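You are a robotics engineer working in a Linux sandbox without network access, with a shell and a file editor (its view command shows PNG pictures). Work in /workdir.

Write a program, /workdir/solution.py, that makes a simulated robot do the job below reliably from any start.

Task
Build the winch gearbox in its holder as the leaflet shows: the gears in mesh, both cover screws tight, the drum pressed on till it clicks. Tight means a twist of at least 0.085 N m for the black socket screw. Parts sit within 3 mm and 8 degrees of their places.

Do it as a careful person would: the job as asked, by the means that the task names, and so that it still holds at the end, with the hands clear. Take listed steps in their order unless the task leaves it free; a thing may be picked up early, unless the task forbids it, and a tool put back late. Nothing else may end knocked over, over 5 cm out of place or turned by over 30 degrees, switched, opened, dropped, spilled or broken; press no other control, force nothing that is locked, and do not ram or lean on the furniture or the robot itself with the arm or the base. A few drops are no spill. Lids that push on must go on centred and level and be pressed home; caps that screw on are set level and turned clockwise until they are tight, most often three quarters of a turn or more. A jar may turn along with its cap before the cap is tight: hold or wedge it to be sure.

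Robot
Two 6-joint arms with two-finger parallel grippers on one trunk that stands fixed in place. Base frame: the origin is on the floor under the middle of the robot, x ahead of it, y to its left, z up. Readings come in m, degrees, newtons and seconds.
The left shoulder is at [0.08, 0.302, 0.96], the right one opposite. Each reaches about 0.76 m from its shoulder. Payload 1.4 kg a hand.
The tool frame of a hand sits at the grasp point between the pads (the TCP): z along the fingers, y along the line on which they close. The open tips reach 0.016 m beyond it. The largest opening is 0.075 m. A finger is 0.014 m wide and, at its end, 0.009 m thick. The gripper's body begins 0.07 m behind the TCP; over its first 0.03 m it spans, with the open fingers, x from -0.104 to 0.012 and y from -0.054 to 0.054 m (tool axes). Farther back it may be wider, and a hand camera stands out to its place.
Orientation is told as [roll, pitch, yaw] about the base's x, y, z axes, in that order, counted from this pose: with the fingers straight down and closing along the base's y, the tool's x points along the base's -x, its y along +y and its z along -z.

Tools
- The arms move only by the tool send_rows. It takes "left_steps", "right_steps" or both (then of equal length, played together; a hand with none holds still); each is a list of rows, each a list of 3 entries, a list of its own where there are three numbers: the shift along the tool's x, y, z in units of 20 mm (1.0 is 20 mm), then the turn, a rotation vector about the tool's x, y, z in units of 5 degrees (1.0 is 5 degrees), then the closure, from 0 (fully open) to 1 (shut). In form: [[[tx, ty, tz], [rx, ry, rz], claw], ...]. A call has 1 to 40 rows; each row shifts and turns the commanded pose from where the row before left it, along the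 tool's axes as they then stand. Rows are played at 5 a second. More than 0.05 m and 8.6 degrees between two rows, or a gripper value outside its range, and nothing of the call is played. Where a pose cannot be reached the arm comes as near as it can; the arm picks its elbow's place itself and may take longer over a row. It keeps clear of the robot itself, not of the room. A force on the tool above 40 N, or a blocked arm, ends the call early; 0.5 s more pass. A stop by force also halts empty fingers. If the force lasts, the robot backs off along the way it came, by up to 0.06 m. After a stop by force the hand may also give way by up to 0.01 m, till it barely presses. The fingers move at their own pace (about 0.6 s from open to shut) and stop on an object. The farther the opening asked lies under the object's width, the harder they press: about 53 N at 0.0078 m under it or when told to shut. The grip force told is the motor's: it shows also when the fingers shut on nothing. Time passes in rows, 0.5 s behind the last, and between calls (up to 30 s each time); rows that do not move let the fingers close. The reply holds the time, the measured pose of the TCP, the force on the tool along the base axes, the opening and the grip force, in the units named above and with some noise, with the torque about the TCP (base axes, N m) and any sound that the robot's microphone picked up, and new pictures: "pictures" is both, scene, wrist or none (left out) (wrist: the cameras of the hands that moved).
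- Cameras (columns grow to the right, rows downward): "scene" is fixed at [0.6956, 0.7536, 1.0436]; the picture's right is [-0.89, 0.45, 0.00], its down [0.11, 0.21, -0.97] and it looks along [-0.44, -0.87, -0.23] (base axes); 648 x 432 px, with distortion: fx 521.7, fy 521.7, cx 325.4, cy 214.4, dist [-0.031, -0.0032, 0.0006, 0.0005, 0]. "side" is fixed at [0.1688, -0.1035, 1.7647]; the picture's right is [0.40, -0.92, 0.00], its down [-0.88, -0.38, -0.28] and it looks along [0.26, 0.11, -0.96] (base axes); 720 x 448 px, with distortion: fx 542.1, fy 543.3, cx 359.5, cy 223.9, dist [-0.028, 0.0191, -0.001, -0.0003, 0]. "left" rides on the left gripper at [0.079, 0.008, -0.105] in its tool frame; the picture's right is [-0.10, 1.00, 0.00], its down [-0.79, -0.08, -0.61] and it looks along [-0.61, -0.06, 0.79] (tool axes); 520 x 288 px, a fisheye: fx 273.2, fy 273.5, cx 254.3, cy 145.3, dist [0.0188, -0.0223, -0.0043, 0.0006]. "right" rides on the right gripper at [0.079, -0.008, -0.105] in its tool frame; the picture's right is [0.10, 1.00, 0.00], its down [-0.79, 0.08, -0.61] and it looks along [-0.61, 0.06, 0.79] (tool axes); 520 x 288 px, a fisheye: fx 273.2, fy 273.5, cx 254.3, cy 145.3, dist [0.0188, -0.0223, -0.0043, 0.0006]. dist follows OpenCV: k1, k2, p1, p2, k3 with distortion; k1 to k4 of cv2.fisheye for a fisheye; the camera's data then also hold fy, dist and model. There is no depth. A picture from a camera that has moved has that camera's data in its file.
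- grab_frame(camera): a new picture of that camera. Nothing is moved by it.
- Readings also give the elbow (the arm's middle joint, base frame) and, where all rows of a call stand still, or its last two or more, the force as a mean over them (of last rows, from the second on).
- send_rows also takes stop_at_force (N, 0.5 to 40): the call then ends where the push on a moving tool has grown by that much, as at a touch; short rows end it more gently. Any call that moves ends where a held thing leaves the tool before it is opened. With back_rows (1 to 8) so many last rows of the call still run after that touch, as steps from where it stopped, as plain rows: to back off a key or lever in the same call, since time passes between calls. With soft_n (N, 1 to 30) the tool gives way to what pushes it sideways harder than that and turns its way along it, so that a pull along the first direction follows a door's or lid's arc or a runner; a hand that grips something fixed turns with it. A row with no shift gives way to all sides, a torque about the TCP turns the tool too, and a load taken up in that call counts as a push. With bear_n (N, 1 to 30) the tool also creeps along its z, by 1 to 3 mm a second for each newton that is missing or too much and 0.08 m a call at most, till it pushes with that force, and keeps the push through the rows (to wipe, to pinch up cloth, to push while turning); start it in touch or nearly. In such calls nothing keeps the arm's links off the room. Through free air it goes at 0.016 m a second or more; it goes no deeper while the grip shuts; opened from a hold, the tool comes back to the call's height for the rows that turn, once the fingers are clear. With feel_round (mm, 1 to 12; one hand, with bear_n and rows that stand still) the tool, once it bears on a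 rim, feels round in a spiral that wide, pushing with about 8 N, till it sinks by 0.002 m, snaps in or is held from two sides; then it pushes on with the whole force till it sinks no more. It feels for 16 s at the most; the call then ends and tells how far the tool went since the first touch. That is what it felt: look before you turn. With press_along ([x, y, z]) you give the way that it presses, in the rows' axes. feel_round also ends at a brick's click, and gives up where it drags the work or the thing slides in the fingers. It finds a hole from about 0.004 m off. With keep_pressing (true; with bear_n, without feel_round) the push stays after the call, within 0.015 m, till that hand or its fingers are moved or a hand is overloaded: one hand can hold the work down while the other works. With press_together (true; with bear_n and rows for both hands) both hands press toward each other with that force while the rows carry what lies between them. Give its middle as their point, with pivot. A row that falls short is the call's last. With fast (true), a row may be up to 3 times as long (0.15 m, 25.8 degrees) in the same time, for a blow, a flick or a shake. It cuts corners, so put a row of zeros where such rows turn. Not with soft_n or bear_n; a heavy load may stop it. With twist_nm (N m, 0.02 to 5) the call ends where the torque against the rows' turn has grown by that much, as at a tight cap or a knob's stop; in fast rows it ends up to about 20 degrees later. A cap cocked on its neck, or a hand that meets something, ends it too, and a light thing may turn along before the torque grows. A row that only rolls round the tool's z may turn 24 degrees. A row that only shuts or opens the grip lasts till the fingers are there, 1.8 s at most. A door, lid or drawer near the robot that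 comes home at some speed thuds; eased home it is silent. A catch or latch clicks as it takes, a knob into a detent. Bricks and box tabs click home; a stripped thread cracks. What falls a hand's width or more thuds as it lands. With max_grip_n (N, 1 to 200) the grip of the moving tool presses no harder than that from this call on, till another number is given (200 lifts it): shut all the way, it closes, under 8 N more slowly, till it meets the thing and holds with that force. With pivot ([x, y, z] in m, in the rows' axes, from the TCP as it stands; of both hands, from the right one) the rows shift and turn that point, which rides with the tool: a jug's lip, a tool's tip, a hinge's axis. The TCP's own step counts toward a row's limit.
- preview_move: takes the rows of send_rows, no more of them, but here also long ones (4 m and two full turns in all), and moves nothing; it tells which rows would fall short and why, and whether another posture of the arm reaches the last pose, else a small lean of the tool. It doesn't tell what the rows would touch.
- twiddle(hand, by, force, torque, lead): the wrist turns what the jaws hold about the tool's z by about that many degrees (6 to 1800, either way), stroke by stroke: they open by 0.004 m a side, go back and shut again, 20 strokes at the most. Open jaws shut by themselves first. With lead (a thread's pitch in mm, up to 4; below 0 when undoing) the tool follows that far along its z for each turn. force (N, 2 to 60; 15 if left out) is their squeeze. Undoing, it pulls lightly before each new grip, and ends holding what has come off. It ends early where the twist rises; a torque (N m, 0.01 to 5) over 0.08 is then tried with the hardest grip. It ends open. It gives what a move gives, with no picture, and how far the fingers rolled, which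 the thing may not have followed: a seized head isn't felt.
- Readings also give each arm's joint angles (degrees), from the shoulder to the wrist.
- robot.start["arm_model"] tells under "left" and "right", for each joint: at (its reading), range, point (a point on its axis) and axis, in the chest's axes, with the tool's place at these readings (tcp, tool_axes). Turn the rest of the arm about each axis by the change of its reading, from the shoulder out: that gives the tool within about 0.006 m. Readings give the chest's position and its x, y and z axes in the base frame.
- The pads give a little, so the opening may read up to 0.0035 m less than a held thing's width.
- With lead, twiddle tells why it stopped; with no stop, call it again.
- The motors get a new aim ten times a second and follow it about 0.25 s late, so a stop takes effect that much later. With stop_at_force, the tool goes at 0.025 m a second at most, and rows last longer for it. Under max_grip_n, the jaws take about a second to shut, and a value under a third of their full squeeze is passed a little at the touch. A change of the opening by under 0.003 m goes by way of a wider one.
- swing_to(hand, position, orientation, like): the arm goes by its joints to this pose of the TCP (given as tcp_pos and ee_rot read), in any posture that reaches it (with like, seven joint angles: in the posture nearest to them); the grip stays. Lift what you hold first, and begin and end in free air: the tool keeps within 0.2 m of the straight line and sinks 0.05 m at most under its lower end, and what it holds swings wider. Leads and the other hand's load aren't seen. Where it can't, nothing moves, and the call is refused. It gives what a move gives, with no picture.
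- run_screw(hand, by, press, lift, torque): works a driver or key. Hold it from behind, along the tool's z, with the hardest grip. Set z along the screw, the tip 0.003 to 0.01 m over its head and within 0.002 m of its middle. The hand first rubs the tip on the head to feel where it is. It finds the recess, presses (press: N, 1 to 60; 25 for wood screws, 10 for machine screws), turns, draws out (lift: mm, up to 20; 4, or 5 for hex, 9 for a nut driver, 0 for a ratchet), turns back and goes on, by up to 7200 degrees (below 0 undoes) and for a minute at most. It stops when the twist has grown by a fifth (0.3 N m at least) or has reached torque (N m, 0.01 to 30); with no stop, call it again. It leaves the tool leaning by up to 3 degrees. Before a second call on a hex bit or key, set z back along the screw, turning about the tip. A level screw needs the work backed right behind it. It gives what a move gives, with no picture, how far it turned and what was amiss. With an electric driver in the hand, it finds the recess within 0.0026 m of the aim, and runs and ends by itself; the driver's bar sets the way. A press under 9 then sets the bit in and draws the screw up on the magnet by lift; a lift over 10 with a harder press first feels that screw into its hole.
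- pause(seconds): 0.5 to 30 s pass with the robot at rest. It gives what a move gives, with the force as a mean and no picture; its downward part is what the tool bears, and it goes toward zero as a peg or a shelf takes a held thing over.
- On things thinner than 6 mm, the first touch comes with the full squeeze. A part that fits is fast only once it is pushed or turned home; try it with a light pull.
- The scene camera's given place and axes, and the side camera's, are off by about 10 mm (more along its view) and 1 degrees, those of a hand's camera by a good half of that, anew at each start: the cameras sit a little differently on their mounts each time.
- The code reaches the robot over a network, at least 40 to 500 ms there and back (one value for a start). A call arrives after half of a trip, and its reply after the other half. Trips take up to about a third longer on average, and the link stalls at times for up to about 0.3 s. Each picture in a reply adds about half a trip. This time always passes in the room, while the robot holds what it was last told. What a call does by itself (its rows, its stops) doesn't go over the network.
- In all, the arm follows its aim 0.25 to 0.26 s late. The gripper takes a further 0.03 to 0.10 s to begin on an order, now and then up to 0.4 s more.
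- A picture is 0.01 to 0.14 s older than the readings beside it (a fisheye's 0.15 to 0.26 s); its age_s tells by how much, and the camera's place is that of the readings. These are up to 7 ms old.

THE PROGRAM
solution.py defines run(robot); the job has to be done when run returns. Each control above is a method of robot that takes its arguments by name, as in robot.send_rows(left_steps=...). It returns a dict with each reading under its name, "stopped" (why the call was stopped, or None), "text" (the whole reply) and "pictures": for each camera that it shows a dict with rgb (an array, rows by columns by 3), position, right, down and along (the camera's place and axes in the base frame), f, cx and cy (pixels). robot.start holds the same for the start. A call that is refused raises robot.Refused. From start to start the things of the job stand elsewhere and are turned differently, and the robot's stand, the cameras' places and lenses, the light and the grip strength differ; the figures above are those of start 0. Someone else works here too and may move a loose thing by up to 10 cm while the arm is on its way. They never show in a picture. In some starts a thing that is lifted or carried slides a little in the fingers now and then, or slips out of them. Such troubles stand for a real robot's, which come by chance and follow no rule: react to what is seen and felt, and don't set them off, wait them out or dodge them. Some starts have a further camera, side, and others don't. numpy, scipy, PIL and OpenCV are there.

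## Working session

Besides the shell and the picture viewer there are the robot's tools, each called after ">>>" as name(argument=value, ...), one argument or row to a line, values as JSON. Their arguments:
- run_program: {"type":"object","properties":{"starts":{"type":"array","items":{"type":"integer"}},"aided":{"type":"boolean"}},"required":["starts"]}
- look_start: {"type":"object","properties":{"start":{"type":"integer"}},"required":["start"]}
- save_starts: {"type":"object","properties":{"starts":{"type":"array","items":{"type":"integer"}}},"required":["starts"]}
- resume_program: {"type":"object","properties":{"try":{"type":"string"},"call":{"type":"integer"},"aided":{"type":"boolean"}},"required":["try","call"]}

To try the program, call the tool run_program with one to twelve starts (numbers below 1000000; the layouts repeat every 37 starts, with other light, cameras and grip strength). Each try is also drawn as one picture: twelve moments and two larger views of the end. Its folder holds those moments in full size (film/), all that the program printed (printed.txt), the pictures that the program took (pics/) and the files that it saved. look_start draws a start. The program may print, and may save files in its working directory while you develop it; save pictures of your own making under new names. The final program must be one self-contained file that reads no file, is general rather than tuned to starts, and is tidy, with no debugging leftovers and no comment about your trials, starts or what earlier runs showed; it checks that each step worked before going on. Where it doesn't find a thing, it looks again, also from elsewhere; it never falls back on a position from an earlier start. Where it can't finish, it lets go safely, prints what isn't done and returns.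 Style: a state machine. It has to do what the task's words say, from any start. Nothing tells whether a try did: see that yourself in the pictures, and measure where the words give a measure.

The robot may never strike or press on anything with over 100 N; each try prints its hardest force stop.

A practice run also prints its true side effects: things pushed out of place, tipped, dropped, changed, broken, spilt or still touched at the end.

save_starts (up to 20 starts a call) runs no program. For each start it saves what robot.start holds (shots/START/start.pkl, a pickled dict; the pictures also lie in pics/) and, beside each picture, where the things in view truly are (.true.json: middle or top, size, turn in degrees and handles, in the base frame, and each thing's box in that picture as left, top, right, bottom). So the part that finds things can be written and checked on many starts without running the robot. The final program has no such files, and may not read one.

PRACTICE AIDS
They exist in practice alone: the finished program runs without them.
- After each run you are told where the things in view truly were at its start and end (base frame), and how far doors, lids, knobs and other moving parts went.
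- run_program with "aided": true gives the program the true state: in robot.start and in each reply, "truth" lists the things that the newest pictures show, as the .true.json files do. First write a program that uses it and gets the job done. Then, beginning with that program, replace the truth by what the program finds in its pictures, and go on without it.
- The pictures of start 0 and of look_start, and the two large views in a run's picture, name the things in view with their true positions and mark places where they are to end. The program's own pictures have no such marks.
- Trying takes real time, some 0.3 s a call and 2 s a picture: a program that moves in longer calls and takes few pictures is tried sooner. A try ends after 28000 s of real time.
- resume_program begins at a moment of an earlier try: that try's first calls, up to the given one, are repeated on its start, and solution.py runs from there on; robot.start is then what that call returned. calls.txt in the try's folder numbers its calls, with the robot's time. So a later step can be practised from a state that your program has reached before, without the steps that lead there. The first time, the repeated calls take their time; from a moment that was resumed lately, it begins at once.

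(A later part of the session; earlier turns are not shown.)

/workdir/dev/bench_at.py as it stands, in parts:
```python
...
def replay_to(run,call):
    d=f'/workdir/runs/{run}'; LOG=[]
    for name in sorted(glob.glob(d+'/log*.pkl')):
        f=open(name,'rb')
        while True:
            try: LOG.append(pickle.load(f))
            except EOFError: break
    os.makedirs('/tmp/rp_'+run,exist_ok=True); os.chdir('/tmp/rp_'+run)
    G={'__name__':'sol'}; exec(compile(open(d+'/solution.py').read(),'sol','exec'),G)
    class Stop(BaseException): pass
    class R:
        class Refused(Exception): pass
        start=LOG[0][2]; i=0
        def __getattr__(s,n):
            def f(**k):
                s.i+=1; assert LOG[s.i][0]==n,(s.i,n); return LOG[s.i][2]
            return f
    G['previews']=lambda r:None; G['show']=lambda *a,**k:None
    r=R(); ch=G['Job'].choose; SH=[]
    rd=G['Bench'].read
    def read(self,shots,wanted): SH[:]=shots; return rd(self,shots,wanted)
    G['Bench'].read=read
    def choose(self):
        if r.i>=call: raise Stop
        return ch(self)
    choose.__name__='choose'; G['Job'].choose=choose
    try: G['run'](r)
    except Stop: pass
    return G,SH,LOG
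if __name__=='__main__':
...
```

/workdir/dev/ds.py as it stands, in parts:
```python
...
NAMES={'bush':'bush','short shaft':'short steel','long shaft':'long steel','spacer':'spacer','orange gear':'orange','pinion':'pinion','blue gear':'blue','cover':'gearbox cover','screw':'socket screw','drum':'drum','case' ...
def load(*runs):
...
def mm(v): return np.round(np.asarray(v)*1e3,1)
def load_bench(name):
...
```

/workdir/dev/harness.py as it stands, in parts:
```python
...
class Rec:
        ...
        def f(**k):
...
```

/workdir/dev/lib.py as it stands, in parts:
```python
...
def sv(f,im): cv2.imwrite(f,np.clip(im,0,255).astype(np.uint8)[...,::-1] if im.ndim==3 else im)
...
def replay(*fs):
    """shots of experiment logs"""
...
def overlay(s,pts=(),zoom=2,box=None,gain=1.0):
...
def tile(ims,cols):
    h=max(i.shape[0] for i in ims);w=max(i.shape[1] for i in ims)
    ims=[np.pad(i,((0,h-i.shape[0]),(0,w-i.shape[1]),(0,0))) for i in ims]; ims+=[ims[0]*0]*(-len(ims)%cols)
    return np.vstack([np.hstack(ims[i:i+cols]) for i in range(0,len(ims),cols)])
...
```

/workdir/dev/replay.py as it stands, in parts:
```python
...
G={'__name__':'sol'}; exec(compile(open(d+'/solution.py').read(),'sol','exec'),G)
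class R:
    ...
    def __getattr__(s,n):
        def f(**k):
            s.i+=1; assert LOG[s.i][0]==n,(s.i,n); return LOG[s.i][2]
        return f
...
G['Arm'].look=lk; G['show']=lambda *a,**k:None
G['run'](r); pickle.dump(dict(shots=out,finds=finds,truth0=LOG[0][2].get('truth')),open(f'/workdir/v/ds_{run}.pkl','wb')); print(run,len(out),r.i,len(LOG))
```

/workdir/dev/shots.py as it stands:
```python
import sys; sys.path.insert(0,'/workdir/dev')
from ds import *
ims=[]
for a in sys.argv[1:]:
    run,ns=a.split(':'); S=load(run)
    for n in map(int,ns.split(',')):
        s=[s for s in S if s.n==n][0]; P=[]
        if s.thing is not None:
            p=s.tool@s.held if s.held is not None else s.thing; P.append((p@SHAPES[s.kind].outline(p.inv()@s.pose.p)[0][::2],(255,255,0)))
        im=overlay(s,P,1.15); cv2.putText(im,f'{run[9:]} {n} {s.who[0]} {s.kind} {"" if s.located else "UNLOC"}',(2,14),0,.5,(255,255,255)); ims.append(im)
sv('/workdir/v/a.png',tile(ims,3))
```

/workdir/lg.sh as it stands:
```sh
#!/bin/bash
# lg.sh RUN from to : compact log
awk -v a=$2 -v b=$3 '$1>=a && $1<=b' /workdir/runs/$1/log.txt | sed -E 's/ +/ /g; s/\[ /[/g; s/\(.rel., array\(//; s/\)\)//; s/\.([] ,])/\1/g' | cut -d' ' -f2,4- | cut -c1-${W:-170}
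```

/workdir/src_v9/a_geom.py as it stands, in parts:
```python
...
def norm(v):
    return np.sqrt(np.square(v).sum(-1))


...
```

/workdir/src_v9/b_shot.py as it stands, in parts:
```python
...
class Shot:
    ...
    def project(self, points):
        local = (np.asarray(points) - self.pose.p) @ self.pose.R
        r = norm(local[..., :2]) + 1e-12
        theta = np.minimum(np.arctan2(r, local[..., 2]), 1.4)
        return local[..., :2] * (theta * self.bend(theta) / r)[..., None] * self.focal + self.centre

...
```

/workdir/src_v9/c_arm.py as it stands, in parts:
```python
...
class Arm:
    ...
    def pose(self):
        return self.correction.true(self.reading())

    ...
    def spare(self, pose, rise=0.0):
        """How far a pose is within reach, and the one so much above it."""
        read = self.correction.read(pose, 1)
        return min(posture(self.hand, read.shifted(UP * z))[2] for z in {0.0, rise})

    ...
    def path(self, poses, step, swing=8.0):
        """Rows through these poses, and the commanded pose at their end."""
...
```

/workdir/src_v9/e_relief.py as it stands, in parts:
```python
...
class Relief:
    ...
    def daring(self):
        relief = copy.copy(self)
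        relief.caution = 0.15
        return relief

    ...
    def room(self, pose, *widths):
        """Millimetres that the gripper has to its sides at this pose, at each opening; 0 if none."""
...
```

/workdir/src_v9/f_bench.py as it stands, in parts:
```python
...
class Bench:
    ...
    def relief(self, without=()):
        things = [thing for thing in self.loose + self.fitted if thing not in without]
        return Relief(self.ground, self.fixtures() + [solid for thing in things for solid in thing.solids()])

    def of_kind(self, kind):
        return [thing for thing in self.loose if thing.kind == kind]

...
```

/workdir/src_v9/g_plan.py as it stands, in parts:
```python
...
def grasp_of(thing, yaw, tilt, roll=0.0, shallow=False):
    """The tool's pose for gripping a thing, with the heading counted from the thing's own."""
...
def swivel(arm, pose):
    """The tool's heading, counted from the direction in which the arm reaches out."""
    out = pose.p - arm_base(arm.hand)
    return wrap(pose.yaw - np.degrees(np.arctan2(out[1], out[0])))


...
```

```bash
cd /workdir; for s in 6 12 14 19 20 24 26 29; do (python3 dev/replay.py 041_start$s > /tmp/rp_$s.txt 2>&1 &) ; sleep 0; done; for s in 6 12 14 19 20 24 26 29; do echo "== $s"; grep -E "##|TROUBLE|found |ASIDE" runs/041_start$s/log.txt | sed -E 's/ +/ /g' | cut -c1-170 | head -24; done
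```

```text
== 6
 0 0.0 ## INJECT PLAN {4: 19, 6: 20, 9: 23}
 130 332.2 ## DROP short shaft [338.9 -91.3 767.4] rel [-1.7 8.2 27.4] w 0.00
 130 332.2 !! TROUBLE dropped on purpose
 143 375.4 found short shaft [338.9 -91.3 761.5] 0 0 ([0.331, -0.091, 0.769], 0, -122.0) feel
 177 455.5 ## DROP spacer [ 339.8 -121.5 820.1] rel [ -0.6 -22.2 80.1] w 0.00
 177 455.5 !! TROUBLE dropped on purpose
 190 494.2 found spacer [ 339.8 -121.5 744.5] 0 0 ([0.333, -0.141, 0.76], 0, -103.0) feel
 197 513.7 !! TROUBLE the spacer is not at its place
 210 553.4 found spacer [ 343.7 -140.7 760.5] 0 0 ([0.333, -0.141, 0.76], 0, -103.0) examine
 215 573.3 !! TROUBLE the spacer is not where it was
 244 647.8 !! TROUBLE the spacer was not found
 273 737.3 !! TROUBLE no way was found to take the spacer
 302 836.6 !! TROUBLE no way was found to take the spacer
 331 942.1 !! TROUBLE no way was found to take the spacer
 360 1047.4 !! TROUBLE no way was found to take the spacer
== 12
 0 0.0 ## INJECT PLAN {0: 31, 11: 13, 8: 19}
 47 138.4 ## DROP bush [360.2 39.2 760.6] rel [ 0. 39.2 20.6] w 0.00
 47 138.4 !! TROUBLE dropped on purpose
 60 180.1 found bush [360.2 39.2 746.8] 0 0 ([0.38, 0.038, 0.755], 0, -124.0) feel
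 69 200.7 !! TROUBLE the bush is not where it was
 76 221.1 found bush [426. 104.6 746.8] 0 0 ([0.446, 0.104, 0.747], 0, 166.0) examine
 80 233.1 found bush [426. 104.6 746.7] 0 0 ([0.446, 0.104, 0.747], 0, 166.0) choose
 214 506.7 ## DROP pinion [364.7 34. 797.3] rel [ 4.1 33.9 57.3] w 0.00
 214 506.7 !! TROUBLE dropped on purpose
 221 528.5 found pinion [246.9 -23.7 749. ] 132 90 ([0.266, -0.023, 0.748], 107, 26.0) examine
 225 541.2 found pinion [246.8 -24.9 749. ] 122 90 ([0.266, -0.023, 0.748], 107, 26.0) choose
 225 541.2 plan pinion [242. -17.3 749. ] right (0, 50, 0, False) 32.00 goal [281. 3. 744.6] 90 ASIDE 3.40 BLIND tilt -20
 241 581.8 found pinion [280.2 8.7 749. ] 0 0 ([0.3, 0.009, 0.749], 0, 51.0) choose
 277 656.1 !! TROUBLE no way was found to take the cover
 306 729.5 !! TROUBLE no way was found to take the cover
 335 813.9 !! TROUBLE no way was found to take the cover
 364 896.1 !! TROUBLE no way was found to take the cover
 393 980.8 !! TROUBLE no way was found to take the cover
 422 1066.2 !! TROUBLE no way was found to take the cover
 451 1152.3 !! TROUBLE no way was found to take the cover
 480 1237.9 !! TROUBLE no way was found to take the cover
== 14
 0 0.0 ## INJECT PLAN {8: 18, 6: 27}
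 38 119.7 !! TROUBLE the bush is not where it was
 45 140.9 found bush [387.1 308.8 746.8] 0 0 ([0.387, 0.319, 0.747], 0, -31.0) examine
 49 157.3 found bush [387.1 309. 746.7] 0 0 ([0.387, 0.319, 0.747], 0, -31.0) choose
 88 236.5 plan bush [610.6 229. 740. ] left (-12, 20, 0, False) 31.00 goal [457. 259. 740.] -12 ASIDE 5.00 tilt 20
 178 423.2 ## DROP spacer [376.7 14.5 830.5] rel [ -3. -25.2 90.5] w 0.00
 178 423.2 !! TROUBLE dropped on purpose
 185 447.1 found spacer [324.4 16.3 745.5] 77 90 ([0.324, 0.026, 0.745], 90, 73.0) examine
 189 461.6 found spacer [324.2 16.3 745.5] -3 90 ([0.324, 0.026, 0.745], 90, 73.0) choose
 189 461.6 plan spacer [328.7 16.1 745.5] left (0, 20, 0, False) 25.00 goal [449. -13. 747.8] -120 ASIDE 0.61 BLIND tilt -26
 206 514.5 found spacer [443.4 -18.4 744.5] 0 0 ([0.443, -0.008, 0.744], 0, -108.0) choose
 256 616.4 ## DROP pinion [379.2 75.2 799. ] rel [-0.7 35.3 59. ] w 0.00
 256 616.4 !! TROUBLE dropped on purpose
 269 650.7 found pinion [379.2 75.2 749. ] 0 0 ([0.371, 0.072, 0.779], 180, 137.0) feel
 281 672.8 !! TROUBLE the fingers stand 5 mm apart on the pinion
 294 694.8 !! TROUBLE the fingers stand 4 mm apart on the pinion
 307 717.4 !! TROUBLE the fingers stand 6 mm apart on the pinion
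== 19
 0 0.0 ## INJECT PLAN {1: 8, 16: 31, 9: 39}
 75 205.8 ## DROP bush [478.2 -63.5 782.1] rel [ 97.7 -63.1 42.1] w 0.00
 75 205.8 !! TROUBLE dropped on purpose
 82 227.5 found bush [491.7 -71.1 746.8] 0 0 ([0.492, -0.071, 0.747], 0, 97.0) examine
 86 245.3 found bush [491.9 -71.7 746.7] 0 0 ([0.492, -0.071, 0.747], 0, 97.0) choose
 103 286.9 plan bush [538. -5.1 740. ] right (36, 25, 0, False) 31.00 goal [425. 139. 740.] 36 ASIDE 4.68 tilt 25
 191 497.8 plan spacer [611.7 195.4 740. ] left (-12, 25, 0, False) 25.00 goal [441. 203. 740.] -12 ASIDE 4.82 tilt 25
 197 522.8 found screw [610.4 194.4 748. ] -180 180 ([0.356, 0.144, 0.748], 0, 20.0) choose
 203 540.3 found screw [356. 144.1 748. ] 0 0 ([0.356, 0.144, 0.748], 0, 20.0) choose
 210 565.0 found screw [ 471.2 -111. 748. ] 0 0 ([0.471, -0.111, 0.748], 0, 64.0) choose
 210 565.0 plan spacer [610.4 194.4 740. ] left (-12, 25, 0, False) 25.00 goal [441. 203. 740.] -12 ASIDE 4.82 tilt 25
 295 756.1 plan cover [ 573.8 -109.6 750. ] right (90, 30, 0, False) 68.00 goal [ 473. -189. 740.] -15 ASIDE 4.50 tilt 30
== 20
 0 0.0 ## INJECT PLAN {4: 14, 11: 28, 16: 33}
 141 344.4 ## DROP short shaft [399.2 129.4 785.8] rel [78.5 89.9 45.8] w 0.00
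 141 344.4 !! TROUBLE dropped on purpose
 154 378.4 found short shaft [399.2 129.4 761.5] 0 0 ([0.439, 0.17, 0.761], 0, -121.0) survey
 183 452.5 !! TROUBLE the short shaft was not found
 212 537.4 !! TROUBLE the short shaft was not found
 241 619.9 !! TROUBLE the short shaft was not found
 270 702.3 !! TROUBLE the short shaft was not found
 299 784.2 !! TROUBLE the short shaft was not found
 328 871.4 !! TROUBLE the short shaft was not found
 357 955.8 !! TROUBLE the short shaft was not found
== 24
 0 0.0 ## INJECT PLAN {2: 7, 4: 40, 8: 20, 7: 7}
 79 233.3 ## DROP bush [371.3 245.8 790. ] rel [ 50.3 205.2 49.9] w 0.00
 79 233.3 !! TROUBLE dropped on purpose
 86 252.5 found bush [393.3 329.6 746.8] 0 0 ([0.403, 0.339, 0.747], 0, 54.0) examine
 90 264.1 found bush [393.4 329. 746.7] 0 0 ([0.403, 0.339, 0.747], 0, 54.0) choose
 135 388.2 ## DROP short shaft [320.8 49. 764.9] rel [ 0. 8.5 24.9] w 0.00
 135 388.2 !! TROUBLE dropped on purpose
 148 428.4 found short shaft [320.8 49. 761.5] 0 0 ([0.33, 0.058, 0.769], 0, -177.0) feel
 199 553.1 ## DROP orange gear [292.5 89.7 803.4] rel [-28.6 49.1 63.4] w 0.00
 199 553.1 !! TROUBLE dropped on purpose
 206 579.4 found orange gear [227.4 160.6 749. ] 0 0 ([0.236, 0.169, 0.749], 0, -49.0) examine
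 210 595.4 found orange gear [226.1 158.6 749. ] 0 0 ([0.236, 0.169, 0.749], 0, -49.0) choose
 241 671.8 ## DROP pinion [324.9 76.5 796.5] rel [ 4.3 34.7 56.5] w 0.00
 241 671.8 !! TROUBLE dropped on purpose
 248 693.0 found pinion [303.8 83. 765. ] 0 0 ([0.312, 0.093, 0.765], 0, 95.0) examine
 253 713.0 found pinion [185.4 -46.5 749. ] -180 180 ([0.312, 0.093, 0.765], 0, 95.0) choose
 253 713.0 plan pinion [185.4 -46.5 758. ] right (-180, -14, 0, False) 32.00 goal [401. 3. 754.1] 135 ASIDE -3.26 BLIND tilt 44
 261 743.8 !! TROUBLE the fingers stand 0 mm apart on the pinion
 275 799.2 found pinion [185.4 -46.5 749. ] -180 180 ([0.312, 0.093, 0.765], 0, 95.0) survey
 311 910.6 !! TROUBLE the fingers stand 0 mm apart on the pinion
 324 951.2 found pinion [449.5 -64.8 765. ] 0 0 ([0.312, 0.093, 0.765], 0, 95.0) survey
 360 1069.2 !! TROUBLE the fingers stand 0 mm apart on the pinion
 373 1114.8 found pinion [449.2 -58.7 765. ] 0 0 ([0.312, 0.093, 0.765], 0, 95.0) survey
 405 1225.9 !! TROUBLE the pinion is not where it was
== 26
 0 0.0 ## INJECT PLAN {1: 33, 5: 44, 8: 9, 6: 25}
 67 173.2 plan bush [604.8 261.7 740. ] left (36, 25, 0, False) 31.00 goal [433. 147. 740.] -24 ASIDE 4.75 tilt 25
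 153 343.7 ## DROP spacer [382.6 -22.3 811.8] rel [ 3. -22.4 71.8] w 0.00
 153 343.7 !! TROUBLE dropped on purpose
 167 382.2 found spacer [382.6 -22.3 744.5] 0 0 ([0.38, -0.025, 0.807], 37, 61.0) feel
 207 458.2 !! TROUBLE the fingers stand 0 mm apart on the spacer
 220 483.1 !! TROUBLE the fingers stand 0 mm apart on the spacer
 230 504.6 ## BROKEN bronze bush [-12. -17. 1.] 90
 L('## BROKEN', t['name'], mm(d), t['tilt']); raise ValueError('broken')
== 29
 0 0.0 ## INJECT PLAN {9: 23, 16: 27}
 54 158.3 !! TROUBLE the bush is not where it was
 61 179.5 found bush [ 252.7 -192.6 746.8] 0 0 ([0.242, -0.194, 0.747], 0, -144.0) examine
 65 192.7 found bush [ 252.3 -193.8 746.7] 0 0 ([0.242, -0.194, 0.747], 0, -144.0) choose
 154 384.6 found screw [274.1 -90. 748. ] 0 0 ([0.264, -0.09, 0.748], 0, -109.0) choose
 225 533.4 ## DROP blue gear [338.6 -22.5 812.3] rel [ -1.5 -23. 72.3] w 0.00
 225 533.4 !! TROUBLE dropped on purpose
 232 552.1 found blue gear [262.8 29.1 744.5] 0 0 ([0.252, 0.029, 0.744], 0, -163.0) examine
 236 568.4 found blue gear [262.3 28.6 744.5] 0 0 ([0.252, 0.029, 0.744], 0, -163.0) choose
 242 583.3 !! TROUBLE the fingers stand 0 mm apart on the blue gear
 249 603.4 found blue gear [262.9 28.8 744.5] 0 0 ([0.252, 0.029, 0.744], 0, -163.0) examine
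 253 620.4 found blue gear [262.3 28.8 744.5] 0 0 ([0.252, 0.029, 0.744], 0, -163.0) choose
 260 639.0 !! TROUBLE the fingers stand 0 mm apart on the blue gear
 267 661.3 found blue gear [263. 28.8 744.5] 0 0 ([0.252, 0.029, 0.744], 0, -163.0) examine
 271 678.3 found blue gear [262.4 28.7 744.5] 0 0 ([0.252, 0.029, 0.744], 0, -163.0) choose
 444 1174.9 ## DROP drum [339.8 -20.9 810. ] rel [ -0.3 -21.3 70. ] w 0.00
 444 1174.9 !! TROUBLE dropped on purpose
 451 1189.5 found drum [328.7 -27.9 801. ] 30 86 ([0.318, -0.026, 0.803], 89, -59.0) examine
 456 1209.2 found drum [327.8 -25.3 803. ] 31 90 ([0.318, -0.026, 0.803], 89, -59.0) choose
 456 1209.2 plan drum [337.3 -19.7 803. ] right (0, 30, 0, False) 44.00 goal [ 529. -117. 747.9] -60 ASIDE 2.59 BLIND tilt -28
 470 1250.3 found drum [ 528.7 -120.4 751. ] 0 0 ([0.518, -0.121, 0.751], 0, -164.0) choose
```

```bash
cd /workdir && sleep 45; cat /tmp/rp_*.txt | cut -c1-150; python3 - <<'E'
import pickle
for s in (6,14,24,26):
    try: D=pickle.load(open(f'/workdir/v/ds_041_start{s}.pkl','rb'))
    except Exception as e: print(s,e); continue
    print(s,[(f['n'],f['ns'],f['kind']) for f in D['finds']][:8])
E
```

```text
6 [Errno 2] No such file or directory: '/workdir/v/ds_041_start6.pkl'
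14 [Errno 2] No such file or directory: '/workdir/v/ds_041_start14.pkl'
24 [Errno 2] No such file or directory: '/workdir/v/ds_041_start24.pkl'
26 [Errno 2] No such file or directory: '/workdir/v/ds_041_start26.pkl'
```

```bash
cd /workdir && for i in $(seq 1 50); do pgrep -f replay.py > /dev/null || break; sleep 5; done; cat /tmp/rp_*.txt | grep 041_ | cut -c1-150; python3 - <<'E'
import pickle
for s in (6,14,24,26):
    try: D=pickle.load(open(f'/workdir/v/ds_041_start{s}.pkl','rb'))
    except Exception as e: print(s,e); continue
    print(s,[(f['n'],f['ns'],f['kind']) for f in D['finds']][:8])
E
```

```text
041_start26 55 230 231
6 [Errno 2] No such file or directory: '/workdir/v/ds_041_start6.pkl'
14 [Errno 2] No such file or directory: '/workdir/v/ds_041_start14.pkl'
24 [Errno 2] No such file or directory: '/workdir/v/ds_041_start24.pkl'
26 [(160, [156, 158, 160], 'spacer'), (167, [156, 158, 160, 163, 165, 167], 'spacer')]
```

```bash
cd /workdir && pkill -f replay.py; python3 - <<'E'
import sys; sys.path.insert(0,'/workdir/dev'); from ed import *
sub('dev/replay.py',"            s.i+=1; assert","            if len(sys.argv)>2 and s.i>=int(sys.argv[2]): raise KeyboardInterrupt\n            s.i+=1; assert")
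sub('dev/replay.py',"G['run'](r); pickle","try: G['run'](r)\nexcept KeyboardInterrupt: pass\npickle")
E
export OMP_NUM_THREADS=1 OPENBLAS_NUM_THREADS=1; time (python3 dev/replay.py 041_start6 216 2>&1 | tail -1 & python3 dev/replay.py 041_start14 330 2>&1 | tail -1; wait); (python3 dev/replay.py 041_start24 276 > /tmp/r24.txt 2>&1; python3 dev/replay.py 041_start20 155 > /tmp/r20.txt 2>&1;  python3 dev/replay.py 041_start29 > /tmp/r29.txt 2>&1 ) & 
cd /workdir; python3 dev/shots.py 041_start26:156,158,160,163,165,167
```

```text
041_start6 66 216 362
041_start14 97 330 526
real	0m45.157s
user	1m19.590s
sys	0m1.128s
```

View /workdir/v/a.png

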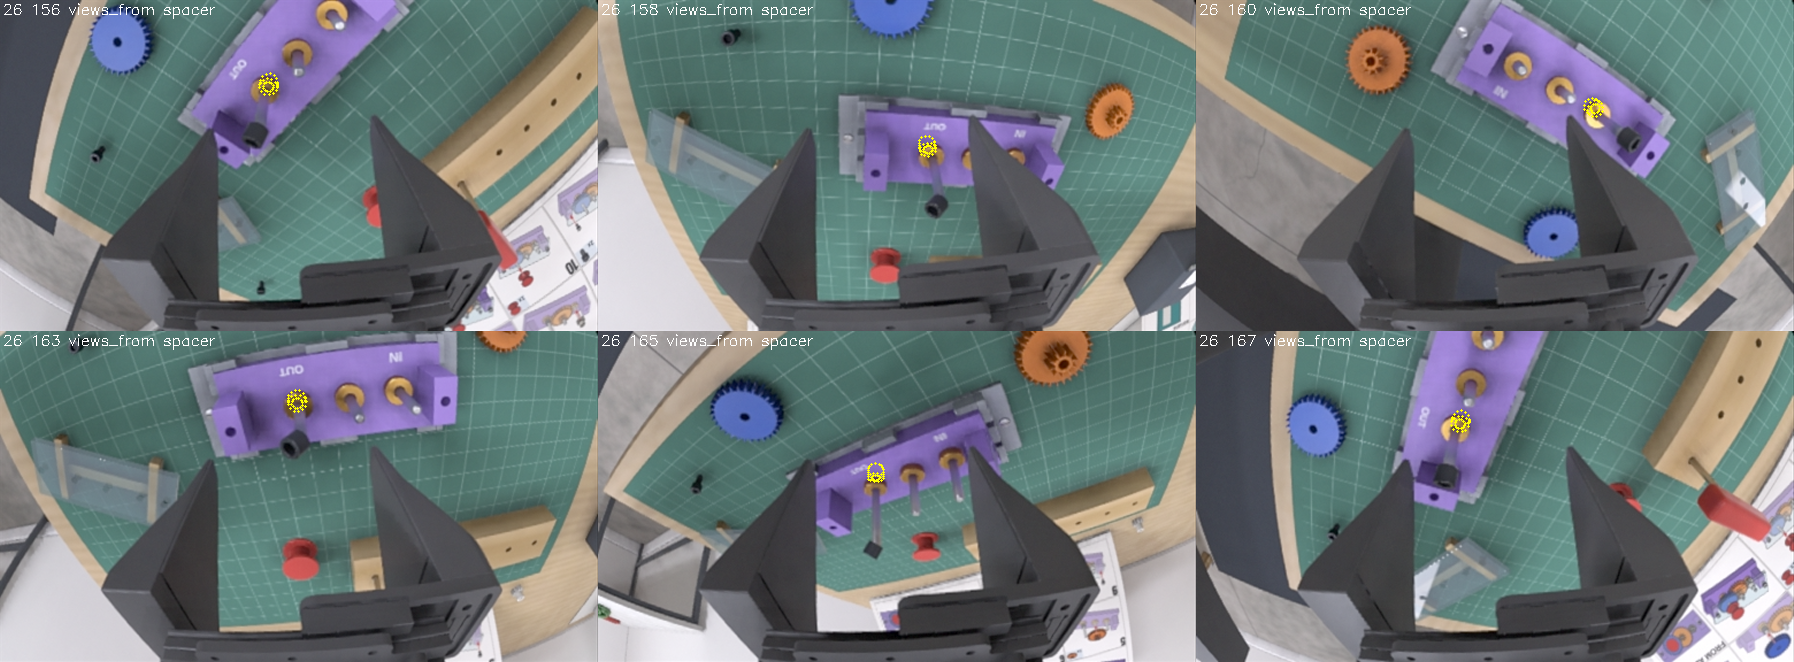

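```bash
cd /workdir && python3 - <<'E'
import pickle
for s in (6,14):
    D=pickle.load(open(f'/workdir/v/ds_041_start{s}.pkl','rb'))
    print(s,[(f['n'],f['ns'],f['kind']) for f in D['finds']][:12])
E
cat > dev/zoom.py <<'E'
# zoom.py RUN:n,n ... : crops round the true place of the thing in hand
import sys; sys.path.insert(0,'/workdir/dev')
from ds import *
ims=[]
for a in sys.argv[1:]:
    run,ns=a.split(':'); S=load(run)
    for n in map(int,ns.split(',')):
        s=[s for s in S if s.n==n][0]
        T=[np.array(t['centre'])-v.shift for v in S if abs(v.n-n)<14 for t in v.truth or [] if NAMES[s.kind] in t['name']]; p=min(T,key=lambda c:norm(c-s.thing.p)) if T else s.thing.p
        c=s.project(p); im=overlay(s,[],2,(c[0]-70,c[1]-55,c[0]+70,c[1]+55)); cv2.putText(im,f'{run[9:]} {n} {s.who[1]} {"" if s.located else "UNLOC"}',(2,14),0,.5,(255,255,255)); ims.append(im)
sv('/workdir/v/a.png',tile(ims,6))
E
python3 dev/zoom.py 041_start6:180,182,184,186,188,190,200,202,204,206,208,210,213,215 041_start14:259,261,263,265,267,269
```

```text
6 [(137, [133, 135, 137], 'short shaft'), (143, [133, 135, 137, 139, 141, 143], 'short shaft'), (184, [180, 182, 184], 'spacer'), (190, [180, 182, 184, 186, 188, 190], 'spacer'), (204, [200, 202, 204], 'spacer'), (210, [200, 202, 204, 206, 208, 210], 'spacer'), (215, [213, 215], 'spacer')]
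14 [(45, [41, 43, 45], 'bush'), (49, [47, 49], 'bush'), (185, [181, 183, 185], 'spacer'), (189, [187, 189], 'spacer'), (206, [204, 206], 'spacer'), (263, [259, 261, 263], 'pinion'), (269, [259, 261, 263, 265, 267, 269], 'pinion')]
```

View /workdir/v/a.png

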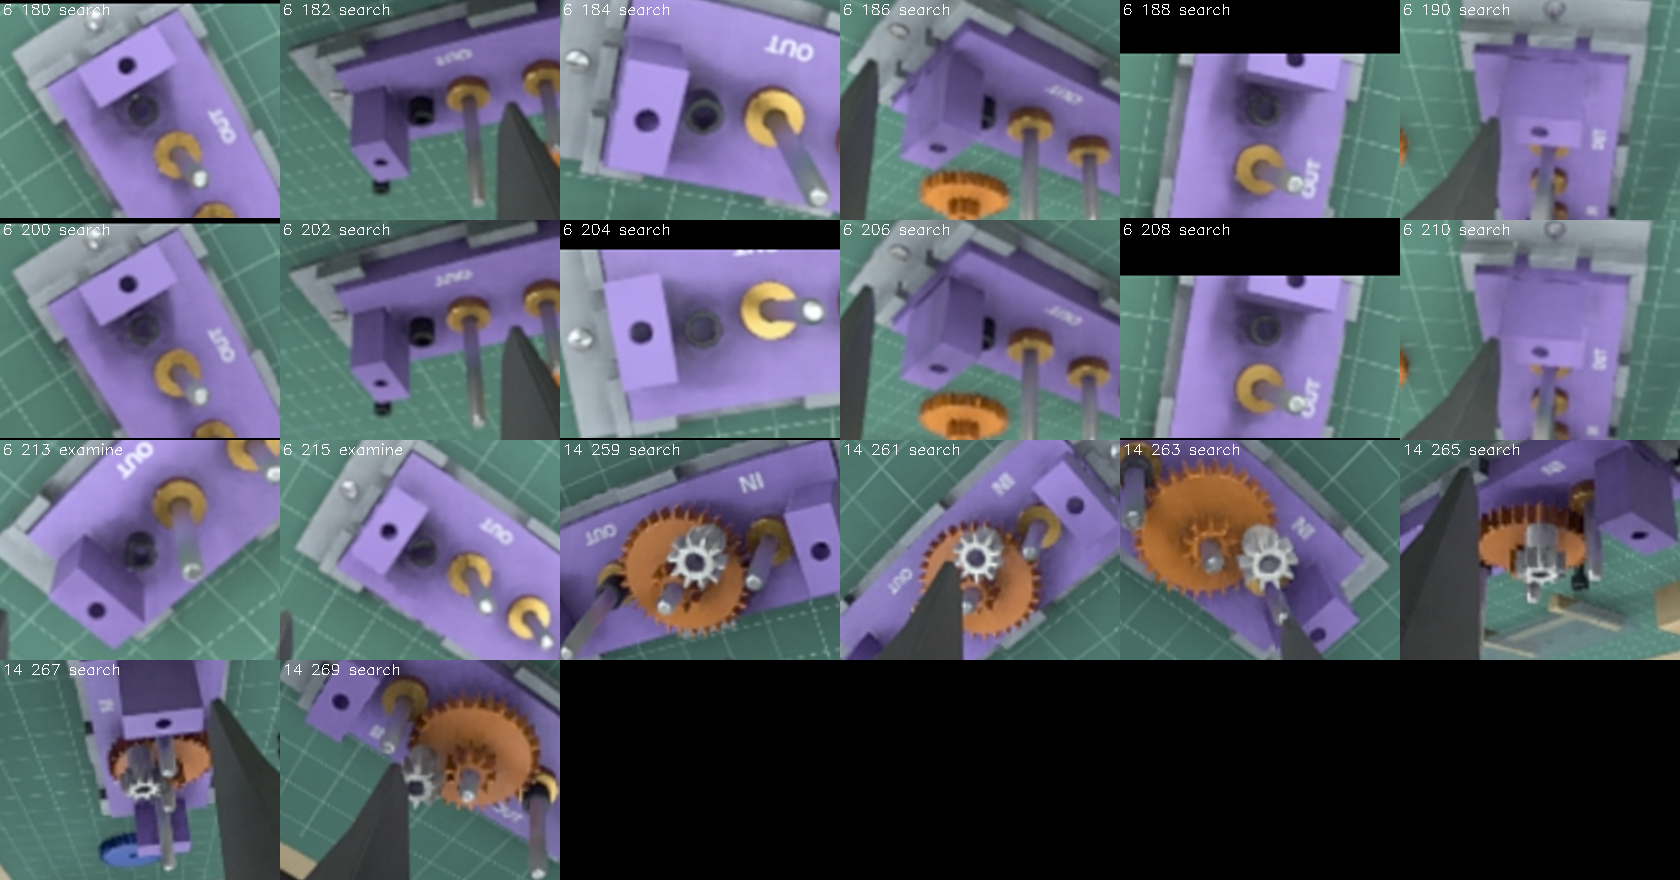

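```bash
cd /workdir && cp v/a.png v/b.png; V=1 python3 dev/t_find.py 041_start6:190,210,215,143 041_start14:269 2>&1 | cut -c1-200
```

```text
     [340.6 -91.5 769. ] 0 0 2 0.11 0.39
     [ 198.9 -221.9  743. ] 7 90 3 0.26 0.16
     [386.  -94.9 765. ] 0 90 2 0.18 0.0
     [ 217.6 -200.3  743. ] 90 90 3 0.12 0.07
     [ 183.1 -264.7  743. ] 11 90 3 0.24 0.16
     [ 199.1 -210.2  743. ] 0 90 3 0.35 0.19
     [ 184.5 -264.   743. ] 30 90 3 0.35 0.11
041_start6 143 6 short shaft False seat [338.9 -91.3 761.5] 0 0 | true (array([341.2, -91.2, 769. ]), -120.0, 0) 1.4s
     [ 340.4 -121.3  766. ] 0 0 3 0.0 0.26
     [ 342.2 -140.6  760.5] 0 0 3 0.14 0.56
     [ 343.2 -141.4  761.5] 111 90 3 0.18 0.27
     [ 342.  -141.8  762.6] 105 90 3 0.17 0.32
041_start6 190 6 spacer False seat [ 339.8 -121.5  744.5] 0 0 | true (array([ 343.2, -141.2,  760. ]), -103.0, 0) 0.5s
     [ 343.7 -140.7  760.5] 0 0 3 0.12 0.62
     [ 343.5 -141.1  761.5] 106 90 3 0.13 0.37
     [ 341.3 -141.6  751.5] 60 90 3 0.11 0.3
041_start6 210 6 spacer True  [ 343.7 -140.7  760.5] 0 0 | true (array([ 343.2, -141.2,  760. ]), -103.0, 0) 0.7s
     [ 342.5 -139.9  760.5] 0 0 2 0.08 0.4
     [ 342.2 -141.   761.5] 45 90 2 0.1 0.32
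     [ 344.2 -142.   757.3] 45 94 2 0.11 0.36
041_start6 215 2 spacer False  [ 343.7 -140.7  760.5] 0 0 | true (array([ 343.2, -141.2,  760. ]), -103.0, 0) 0.5s
     [379.9  77.9 770.5] 0 0 2 0.0 0.29
     [231.3 125.6 749. ] 0 0 3 0.2 0.17
     [235.  122.9 749. ] 122 90 3 0.21 0.16
     [235.1 122.8 749. ] 180 180 3 0.22 0.3
     [279.2   4.2 749. ] 0 0 3 0.0 0.25
     [262.7 -40.5 749. ] 135 90 3 0.02 0.12
     [255.5 -37.5 749. ] 180 180 3 0.03 0.16
041_start14 269 6 pinion False seat [379.2  75.2 749. ] 0 0 | true (array([370.9,  62.1, 779. ]), 137.0, 180) 1.4s
```

```bash
cd /workdir && n=0; for d in runs/03[1-9]_start* runs/041_start*; do [ -f $d/log.txt ] || continue; c=$(grep -c "== carry" $d/log.txt); n=$((n+c)); grep -B3 -E "slipped out|fingers stand [0-9] mm" $d/log.txt | grep -B3 -E "slipped out" | sed -E 's/ +/ /g' | cut -c1-140 | sed "s|^|$(basename $d) |"; done; echo carries $n; ls -d runs/03[1-9]_start* runs/041_start* | wc -l;  grep -H "carry: the fingers\|thread: the fingers\|slipped" runs/03[1-9]_start*/printed.txt runs/041*/printed.txt | cut -c1-140
```

```text
031_start2  261 692.8 travel move 15 ('rel', array([ 1.8, 0.7, 81.3])) F [-2. -3. -0.] w 53.00 
031_start2  262 692.8 see_case [319.6 -60. 740. ] d [ 0. -0. 0.1 0. -0. 0. ] share 0.49 
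031_start2  263 694.9 STOP stopped in row 5 (right hand): the held thing left the tool; the commanded pose is now the measured one
031_start2  263 694.9 !! TROUBLE the part has slipped out of the fingers
037_start8  373 954.0 run_down move 18 [279.5 -20.7 808.8] F [ 4. -6. 0.] w 8.30 ('T', 0.05, -94) 
037_start8  374 958.3 run_down move 17 [279.9 -18.9 808.6] F [-2. 3. -1.] w 20.30 ('T', -0.04, 25) 
037_start8  375 962.6 STOP stopped in row 14 (left hand): the held thing left the tool; the commanded pose is now the measured one
037_start8  375 962.6 !! TROUBLE the part has slipped out of the fingers
038_start25  460 1347.9 descend move 3 [480.2 43.4 807.9] F [ 6. -3. -2.] w 20.40 stops so far: 1, the hardest at 40 N
038_start25  460 1347.9 == run_down screw
038_start25  461 1350.7 STOP stopped in row 6 (left hand): the held thing left the tool; the commanded pose is now the measured one
038_start25  461 1350.7 !! TROUBLE the part has slipped out of the fingers
038_start27  354 976.8 look close_on [-1.4 1. -0.3] 
038_start27  354 976.8 == carry screw
038_start27  355 981.6 STOP stopped in row 17 (right hand): the held thing left the tool; the commanded pose is now the measured one
038_start27  355 981.6 !! TROUBLE the part has slipped out of the fingers
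038_start38  547 1283.8 close_on [ 309.7 -261.5 740. ] d [ 0. -0.1 0. 0. 0. 0. ] share 0.83 ([0.31, -0.262, 0.745], 0, -60.0)
038_start38  547 1283.8 == carry blue gear
038_start38  548 1287.5 STOP stopped in row 15 (right hand): the held thing left the tool; the commanded pose is now the measured one
038_start38  548 1287.5 !! TROUBLE the part has slipped out of the fingers
039_start38  343 733.8 look close_on [0.1 0.8 0.1] 
039_start38  343 733.8 == carry screw
039_start38  344 735.3 STOP stopped in row 4 (left hand): the held thing left the tool; the commanded pose is now the measured one
039_start38  344 735.3 !! TROUBLE the part has slipped out of the fingers
039_start54  462 1169.9 run_down move 14 [441.4 -41.3 809.2] F [-7. -5. 0.] w 8.20 ('T', 0.03, 45) 
039_start54  463 1173.7 run_down move 14 [440.2 -41.1 807.7] F [-2. -2. -0.] w 20.10 ('T', -0.06, 134) 
039_start54  464 1178.1 STOP stopped in row 14 (right hand): the held thing left the tool; the commanded pose is now the measured one
039_start54  464 1178.1 !! TROUBLE the part has slipped out of the fingers
carries 676
48
runs/031_start2/printed.txt:carry: the part has slipped out of the fingers
runs/037_start15/printed.txt:carry: the fingers stand 13 mm apart on the bush
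runs/037_start15/printed.txt:carry: the fingers stand 13 mm apart on the bush
runs/037_start15/printed.txt:carry: the fingers stand 13 mm apart on the bush
runs/037_start15/printed.txt:carry: the fingers stand 13 mm apart on the bush
runs/037_start15/printed.txt:carry: the fingers stand 13 mm apart on the bush
runs/037_start8/printed.txt:run_down: the part has slipped out of the fingers
runs/038_start25/printed.txt:run_down: the part has slipped out of the fingers
runs/038_start27/printed.txt:carry: the part has slipped out of the fingers
runs/038_start38/printed.txt:carry: the part has slipped out of the fingers
runs/038_start54/printed.txt:carry: the fingers stand 0 mm apart on the bush
runs/039_start38/printed.txt:carry: the part has slipped out of the fingers
runs/039_start54/printed.txt:run_down: the part has slipped out of the fingers
runs/039_start65/printed.txt:thread: the fingers stand 0 mm apart on the bush
```

```bash
cd /workdir && W=200 ./lg.sh 041_start29 236 282 | grep -v "look " | head -60; timeout 200 python3 dev/bench_at.py 041_start12 277 >/dev/null 2>&1; ls v/bench*
```

```text
236 snap _inject 1 [265.3 37.7 801.2] F [-0 0 2] w 75.10 
236 see_thing [262.3 28.7 740 ] d [0 0 0 -0.6 -0.1 -0 ] share 0.96 ([0.252, 0.029, 0.744], 0, -163.0)
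236 likeness 0.95
236 see_thing [262.3 28.6 740 ] d [0 0 0 -0 -0.1 0 ] share 0.83 ([0.252, 0.029, 0.744], 0, -163.0)
236 likeness 0.97
236 found blue gear [262.3 28.6 744.5] 0 0 ([0.252, 0.029, 0.744], 0, -163.0) choose
236 == choose blue gear
236 plan blue gear [262.3 28.6 740 ] left (-132, 8, 0, False) 62.00 goal [340 -21.5 771.2] -60 step 9.22 tilt 8
236 == approach blue gear
237 move _inject 38 [262.6 28.2 817.8] F [-0 -1 2] w 61.80 
238 snap _inject 1 [263.1 28.5 817.8] F [-0 -0 2] w 61.80 
238 see_thing [262.3 28.9 740 ] d [0 0 0 0.1 0.3 -0 ] share 0.96 ([0.252, 0.029, 0.744], 0, -163.0)
238 likeness 0.97
238 == grip blue gear
239 move _inject 14 [262.4 28.9 811.8] F [-1 2 1] w 61.80 left hand out of reach, approached as far as the arm can: row 2 (row 2: the arm would meet the robot's body; short by 0.003 m and 0.0 degrees)
240 snap _inject 1 [262.4 28.9 811.8] F [-1 1 0] w 61.80 
240 see_thing [262.3 28.8 740 ] d [0 0 0 -0.1 -0.1 0 ] share 0.83 ([0.252, 0.029, 0.744], 0, -163.0)
240 likeness 0.96
241 move _inject 15 [262.7 29.1 811.8] F [-1 1 1] w 61.80 left hand out of reach, approached as far as the arm can: row 1 (row 1: the arm would meet the robot's body; short by 0.004 m and 0.0 degrees)
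242 set_opening _inject 2 [262.5 28.2 811.2] F [-0 0 -0] w 0.00 
242 !! TROUBLE the fingers stand 0 mm apart on the blue gear
242 == recover blue gear
243 set_opening _inject 2 [262.5 28.2 811.3] F [0 -0 -0] w 61.80 
243 == search blue gear
244 move _inject 30 [285 74.8 792.7] F [1 0 2] w 74.50 
245 snap _inject 1 [284.9 74.9 792.7] F [-0 -0 1] w 74.50 
246 move _inject 15 [255.3 6.6 796.7] F [-1 -0 1] w 74.50 
247 snap _inject 1 [255.2 6.6 796.6] F [-0 -0 1] w 74.50 
248 move _inject 16 [255.3 6.7 797.5] F [-2 1 1] w 74.50 
249 snap _inject 1 [255.3 6.7 797.5] F [-1 1 1] w 74.50 
249 found blue gear [262.9 28.8 744.5] 0 0 ([0.252, 0.029, 0.744], 0, -163.0) examine
249 == examine blue gear
250 move _inject 35 [265.8 48.3 798 ] F [0 -0 2] w 74.50 
251 snap _inject 1 [265.8 48.3 797.9] F [-1 -0 2] w 74.50 
252 move _inject 26 [263.6 35.8 802.2] F [-1 1 1] w 74.50 
253 snap _inject 1 [263.5 35.9 802.2] F [-1 0 1] w 74.50 
253 see_thing [262.4 28.6 740 ] d [0 0 0 -0.4 0.2 -0 ] share 0.88 ([0.252, 0.029, 0.744], 0, -163.0)
253 likeness 0.95
253 see_thing [262.3 28.8 740 ] d [0 0 0 -0.1 0.2 -0 ] share 0.96 ([0.252, 0.029, 0.744], 0, -163.0)
253 likeness 0.97
253 found blue gear [262.3 28.8 744.5] 0 0 ([0.252, 0.029, 0.744], 0, -163.0) choose
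253 == choose blue gear
253 plan blue gear [262.3 28.8 740 ] left (-168, 8, 0, False) 62.00 goal [340 -21.5 771.2] -60 step 8.95 tilt 8
253 == approach blue gear
255 move _inject 46 [262 29.7 817.7] F [-1 -0 1] w 61.50 
256 snap _inject 1 [261.9 29.8 817.6] F [-0 0 2] w 61.50 
256 see_thing [262.3 28.6 740 ] d [0 0 0 0 -0.1 0 ] share 1.00 ([0.252, 0.029, 0.744], 0, -163.0)
256 likeness 0.96
256 == grip blue gear
257 move _inject 14 [263 29.5 798.6] F [-0 -1 2] w 61.50 left hand out of reach, approached as far as the arm can: row 7 (row 7: the arm would meet the robot's body; short by 0.004 m and 0.0 degrees)
258 snap _inject 1 [262.9 29.6 798.5] F [-1 -0 1] w 61.50 
258 see_thing [262.2 28.6 740 ] d [0 0 0 -0.1 -0.1 0 ] share 0.67 ([0.252, 0.029, 0.744], 0, -163.0)
258 likeness 0.96
259 move _inject 12 [263.1 30 798.3] F [-1 1 2] w 61.50 left hand out of reach, approached as far as the arm can: row 1 (row 1: the arm would meet the robot's body; short by 0.003 m and 0.0 degrees)
260 set_opening _inject 2 [262.4 30.5 797 ] F [-0 0 0] w 0.00 
260 !! TROUBLE the fingers stand 0 mm apart on the blue gear
260 == recover blue gear
261 set_opening _inject 2 [262.9 29.3 797.5] F [-1 1 0] w 61.90 
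261 == search blue gear
262 move _inject 39 [285.3 76 794.2] F [-0 0 2] w 74.80 
v/bench_038_start27_35.pkl
v/bench_038_start65_89.pkl
v/bench_039_start65_35.pkl
v/bench_039_start72_452.pkl
v/bench_041_start12_277.pkl
```

```bash
cd /workdir && python3 - <<'E'
import pickle,glob
n=0
for name in sorted(glob.glob('/workdir/runs/040_*/log*.pkl')):
    f=open(name,'rb')
    while True:
        try: c=pickle.load(f)
        except EOFError: break
        if c[0]=='preview_move':
            t=c[2]['text']; n+=1
            if n%45==1 or n<3: print(len(c[1].get('left_steps') or c[1].get('right_steps')),list(c[2].keys())[:6],t[:700].replace('\n',' | '),'\n')
print(n)
E
cat > /tmp/c12.py <<'E'
import sys,time; sys.path.insert(0,'/workdir/dev')
from ds import *
B,A,S=load_bench('041_start12_277')
for t in B.loose: print(t.kind,mm(t.pose.p),round(t.pose.yaw))
print('block',mm(B.block.p),B.block.yaw,'case',mm(B.case.p))
cov=B.of_kind('cover')[0]; rel=B.relief([cov])
for arm in A:
  for tilt in (8,15,20,25,30,40,47):
    for yaw in (-90,90):
        g=grasp_of(cov,yaw,tilt); print(arm.hand,tilt,yaw,round(g.yaw),mm(g.p),'spare',mm(arm.spare(g,.02)),'room',rel.room(g,.054,.068),rel.room(g,.054,.062),rel.daring().room(g,.054,.062),round(swivel(arm,g))) if arm.spare(g,.02)>-.01 else 0
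h=rel.layers[1]; sv('/workdir/v/a.png',cv2.applyColorMap(np.uint8(np.minimum(h[150:800,200:900].astype(int)*3,255)),cv2.COLORMAP_JET)[::-1,::-1,::-1])
E
python3 /tmp/c12.py
```

```text
31 ['stopped', 'text', 'every row is in reach', 'truth', 'pictures'] every row is in reach 

31 ['stopped', 'text', 'every row is in reach', 'truth', 'pictures'] every row is in reach 

31 ['stopped', 'text', 'every row is in reach', 'truth', 'pictures'] every row is in reach 

34 ['stopped', 'text', 'right hand would fall short', 'truth', 'pictures'] right hand would fall short: row 22, 23, 24, 25, 26, 27, 28, 29, 30, 31, 32, 33, 34 (row 22: the arm would meet the robot's body; short by 0.004 m and 0.0 degrees; no clear posture reaches the last pose from here; it does with the tool turned by [-13.0, 8.0, 0.0] degrees about the base axes) 

33 ['stopped', 'text', 'right hand would fall short', 'truth', 'pictures'] right hand would fall short: row 16, 17, 18, 19, 20, 21, 22, 23, 24, 25, 26, 27, 28, 29, 30, 31, 32, 33 (row 16: the arm would meet the robot's body; short by 0.004 m and 0.0 degrees; no clear posture reaches the last pose from here; it does with the tool turned by [-2.0, 30.0, -2.0] degrees about the base axes) 

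35 ['stopped', 'text', 'left hand would fall short', 'truth', 'pictures'] left hand would fall short: row 8, 16, 17, 18, 19, 20, 21, 22, 23, 24, 25, 26, 27, 28, 29, 30, 31, 32, 33, 34, 35 (row 8: joint 4 at its end (1 is at the shoulder); short by 0.0 m and 5.0 degrees; no clear posture reaches the last pose from here) 

34 ['stopped', 'text', 'left hand would fall short', 'truth', 'pictures'] left hand would fall short: row 13, 14, 15, 16, 17, 18, 19, 20, 21, 22, 23, 24, 25, 26, 27, 28, 29, 30, 31, 32, 33, 34 (row 13: the arm would meet the robot's body; short by 0.006 m and 0.0 degrees; no clear posture reaches the last pose from here; it does with the tool turned by [-13.0, 26.0, 8.0] degrees about the base axes) 

31 ['stopped', 'text', 'every row is in reach', 'truth', 'pictures'] every row is in reach 

31 ['stopped', 'text', 'left hand would fall short', 'truth', 'pictures'] left hand would fall short: row 12, 13, 14, 15, 16, 17, 18, 19, 20, 21, 22, 23, 24, 25, 26, 27, 28, 29, 30, 31 (row 12: the arm would meet the robot's body; short by 0.006 m and 0.0 degrees; no clear posture reaches the last pose from here; it does with the tool turned by [-3.0, 26.0, 15.0] degrees about the base axes) 

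34 ['stopped', 'text', 'left hand would fall short', 'truth', 'pictures'] left hand would fall short: row 14, 15, 16, 17, 18, 19, 20, 21, 22, 23, 24, 25, 26, 27, 28, 29, 30, 31, 32, 33, 34 (row 14: the arm would meet the robot's body; short by 0.005 m and 0.0 degrees; no clear posture reaches the last pose from here) 

34 ['stopped', 'text', 'left hand would fall short', 'truth', 'pictures'] left hand would fall short: row 10, 11, 12, 13, 14, 15, 16, 17, 18, 19, 20, 21, 22, 23, 24, 25, 26, 27, 28, 29, 30, 31, 32, 33, 34 (row 10: the arm would meet the robot's body; short by 0.004 m and 0.0 degrees; no clear posture reaches the last pose from here; it does with the tool turned by [5.0, 24.0, 17.0] degrees about the base axes) 

31 ['stopped', 'text', 'left hand would fall short', 'truth', 'pictures'] left hand would fall short: row 11, 12, 13, 14, 15, 16, 17, 18, 19, 20, 21, 22, 23, 24, 25, 26, 27, 28, 29, 30, 31 (row 11: the arm would meet the robot's body; short by 0.004 m and 0.0 degrees; no clear posture reaches the last pose from here) 

31 ['stopped', 'text', 'every row is in reach', 'truth', 'pictures'] every row is in reach 

31 ['stopped', 'text', 'left hand would fall short', 'truth', 'pictures'] left hand would fall short: row 9, 10, 11, 12, 13, 14, 15, 16, 17, 18, 19, 20, 21, 22, 23, 24, 25, 26, 27, 28, 29, 30, 31 (row 9: the arm would meet the robot's body; short by 0.005 m and 0.0 degrees; no clear posture reaches the last pose from here; it does with the tool turned by [-9.0, 27.0, -11.0] degrees about the base axes) 

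32 ['stopped', 'text', 'left hand would fall short', 'truth', 'pictures'] left hand would fall short: row 17, 18, 19, 20, 21, 22, 23, 24, 25, 26, 27, 28, 29, 30, 31, 32 (row 17: the arm would meet the robot's body; short by 0.005 m and 0.0 degrees; no clear posture reaches the last pose from here; it does with the tool turned by [-3.0, 15.0, 0.0] degrees about the base axes) 

29 ['stopped', 'text', 'every row is in reach', 'truth', 'pictures'] every row is in reach 

33 ['stopped', 'text', 'left hand would fall short', 'truth', 'pictures'] left hand would fall short: row 14, 15, 16, 17, 18, 19, 20, 21, 22, 23, 24, 25, 26, 27, 28, 29, 30, 31, 32, 33 (row 14: the arm would meet the robot's body; short by 0.007 m and 0.0 degrees; no clear posture reaches the last pose from here) 

32 ['stopped', 'text', 'left hand would fall short', 'truth', 'pictures'] left hand would fall short: row 16, 17, 18, 19, 20, 21, 22, 23, 24, 25, 26, 27, 28, 29, 30, 31, 32 (row 16: the arm would meet the robot's body; short by 0.005 m and 0.0 degrees; no clear posture reaches the last pose from here; it does with the tool turned by [3.0, 15.0, -3.0] degrees about the base axes) 

727
cover [ 533.6 -116.3  750. ] 3
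drum [ 428.1 -130.3  740. ] 0
screw [558.1 154.1 740. ] 0
screw [ 603.1 -146.4  740. ] 0
block [513.5  71.3 740. ] -1.7074656934096413 case [360.5  -0.  740. ]
left 47 -90 -87 [ 534.1 -126.3  767.3] spare -3.9 room 0 0 0 -45
right 8 -90 -87 [ 534.5 -133.   767.7] spare 17.5 room 12 12 12 -106
right 8 90 93 [ 534.5 -133.5  767.7] spare 10.0 room 12 12 12 74
right 15 -90 -87 [ 534.4 -131.8  768.2] spare 9.1 room 0 0 12 -106
right 15 90 93 [ 534.6 -134.7  768.2] spare 17.9 room 12 12 12 74
right 20 -90 -87 [ 534.4 -130.9  768.4] spare 2.3 room 0 0 0 -106
right 20 90 93 [ 534.6 -135.6  768.4] spare 22.9 room 12 12 12 74
right 25 -90 -87 [ 534.3 -130.1  768.5] spare -9.2 room 0 0 0 -106
right 25 90 93 [ 534.7 -136.4  768.5] spare 27.2 room 12 12 12 74
right 30 90 93 [ 534.7 -137.3  768.4] spare 31.0 room 12 12 12 74
right 40 90 93 [ 534.8 -138.9  767.9] spare 36.5 room 12 12 12 74
right 47 90 93 [ 534.9 -140.2  767.3] spare 38.6 room 12 12 12 75
```

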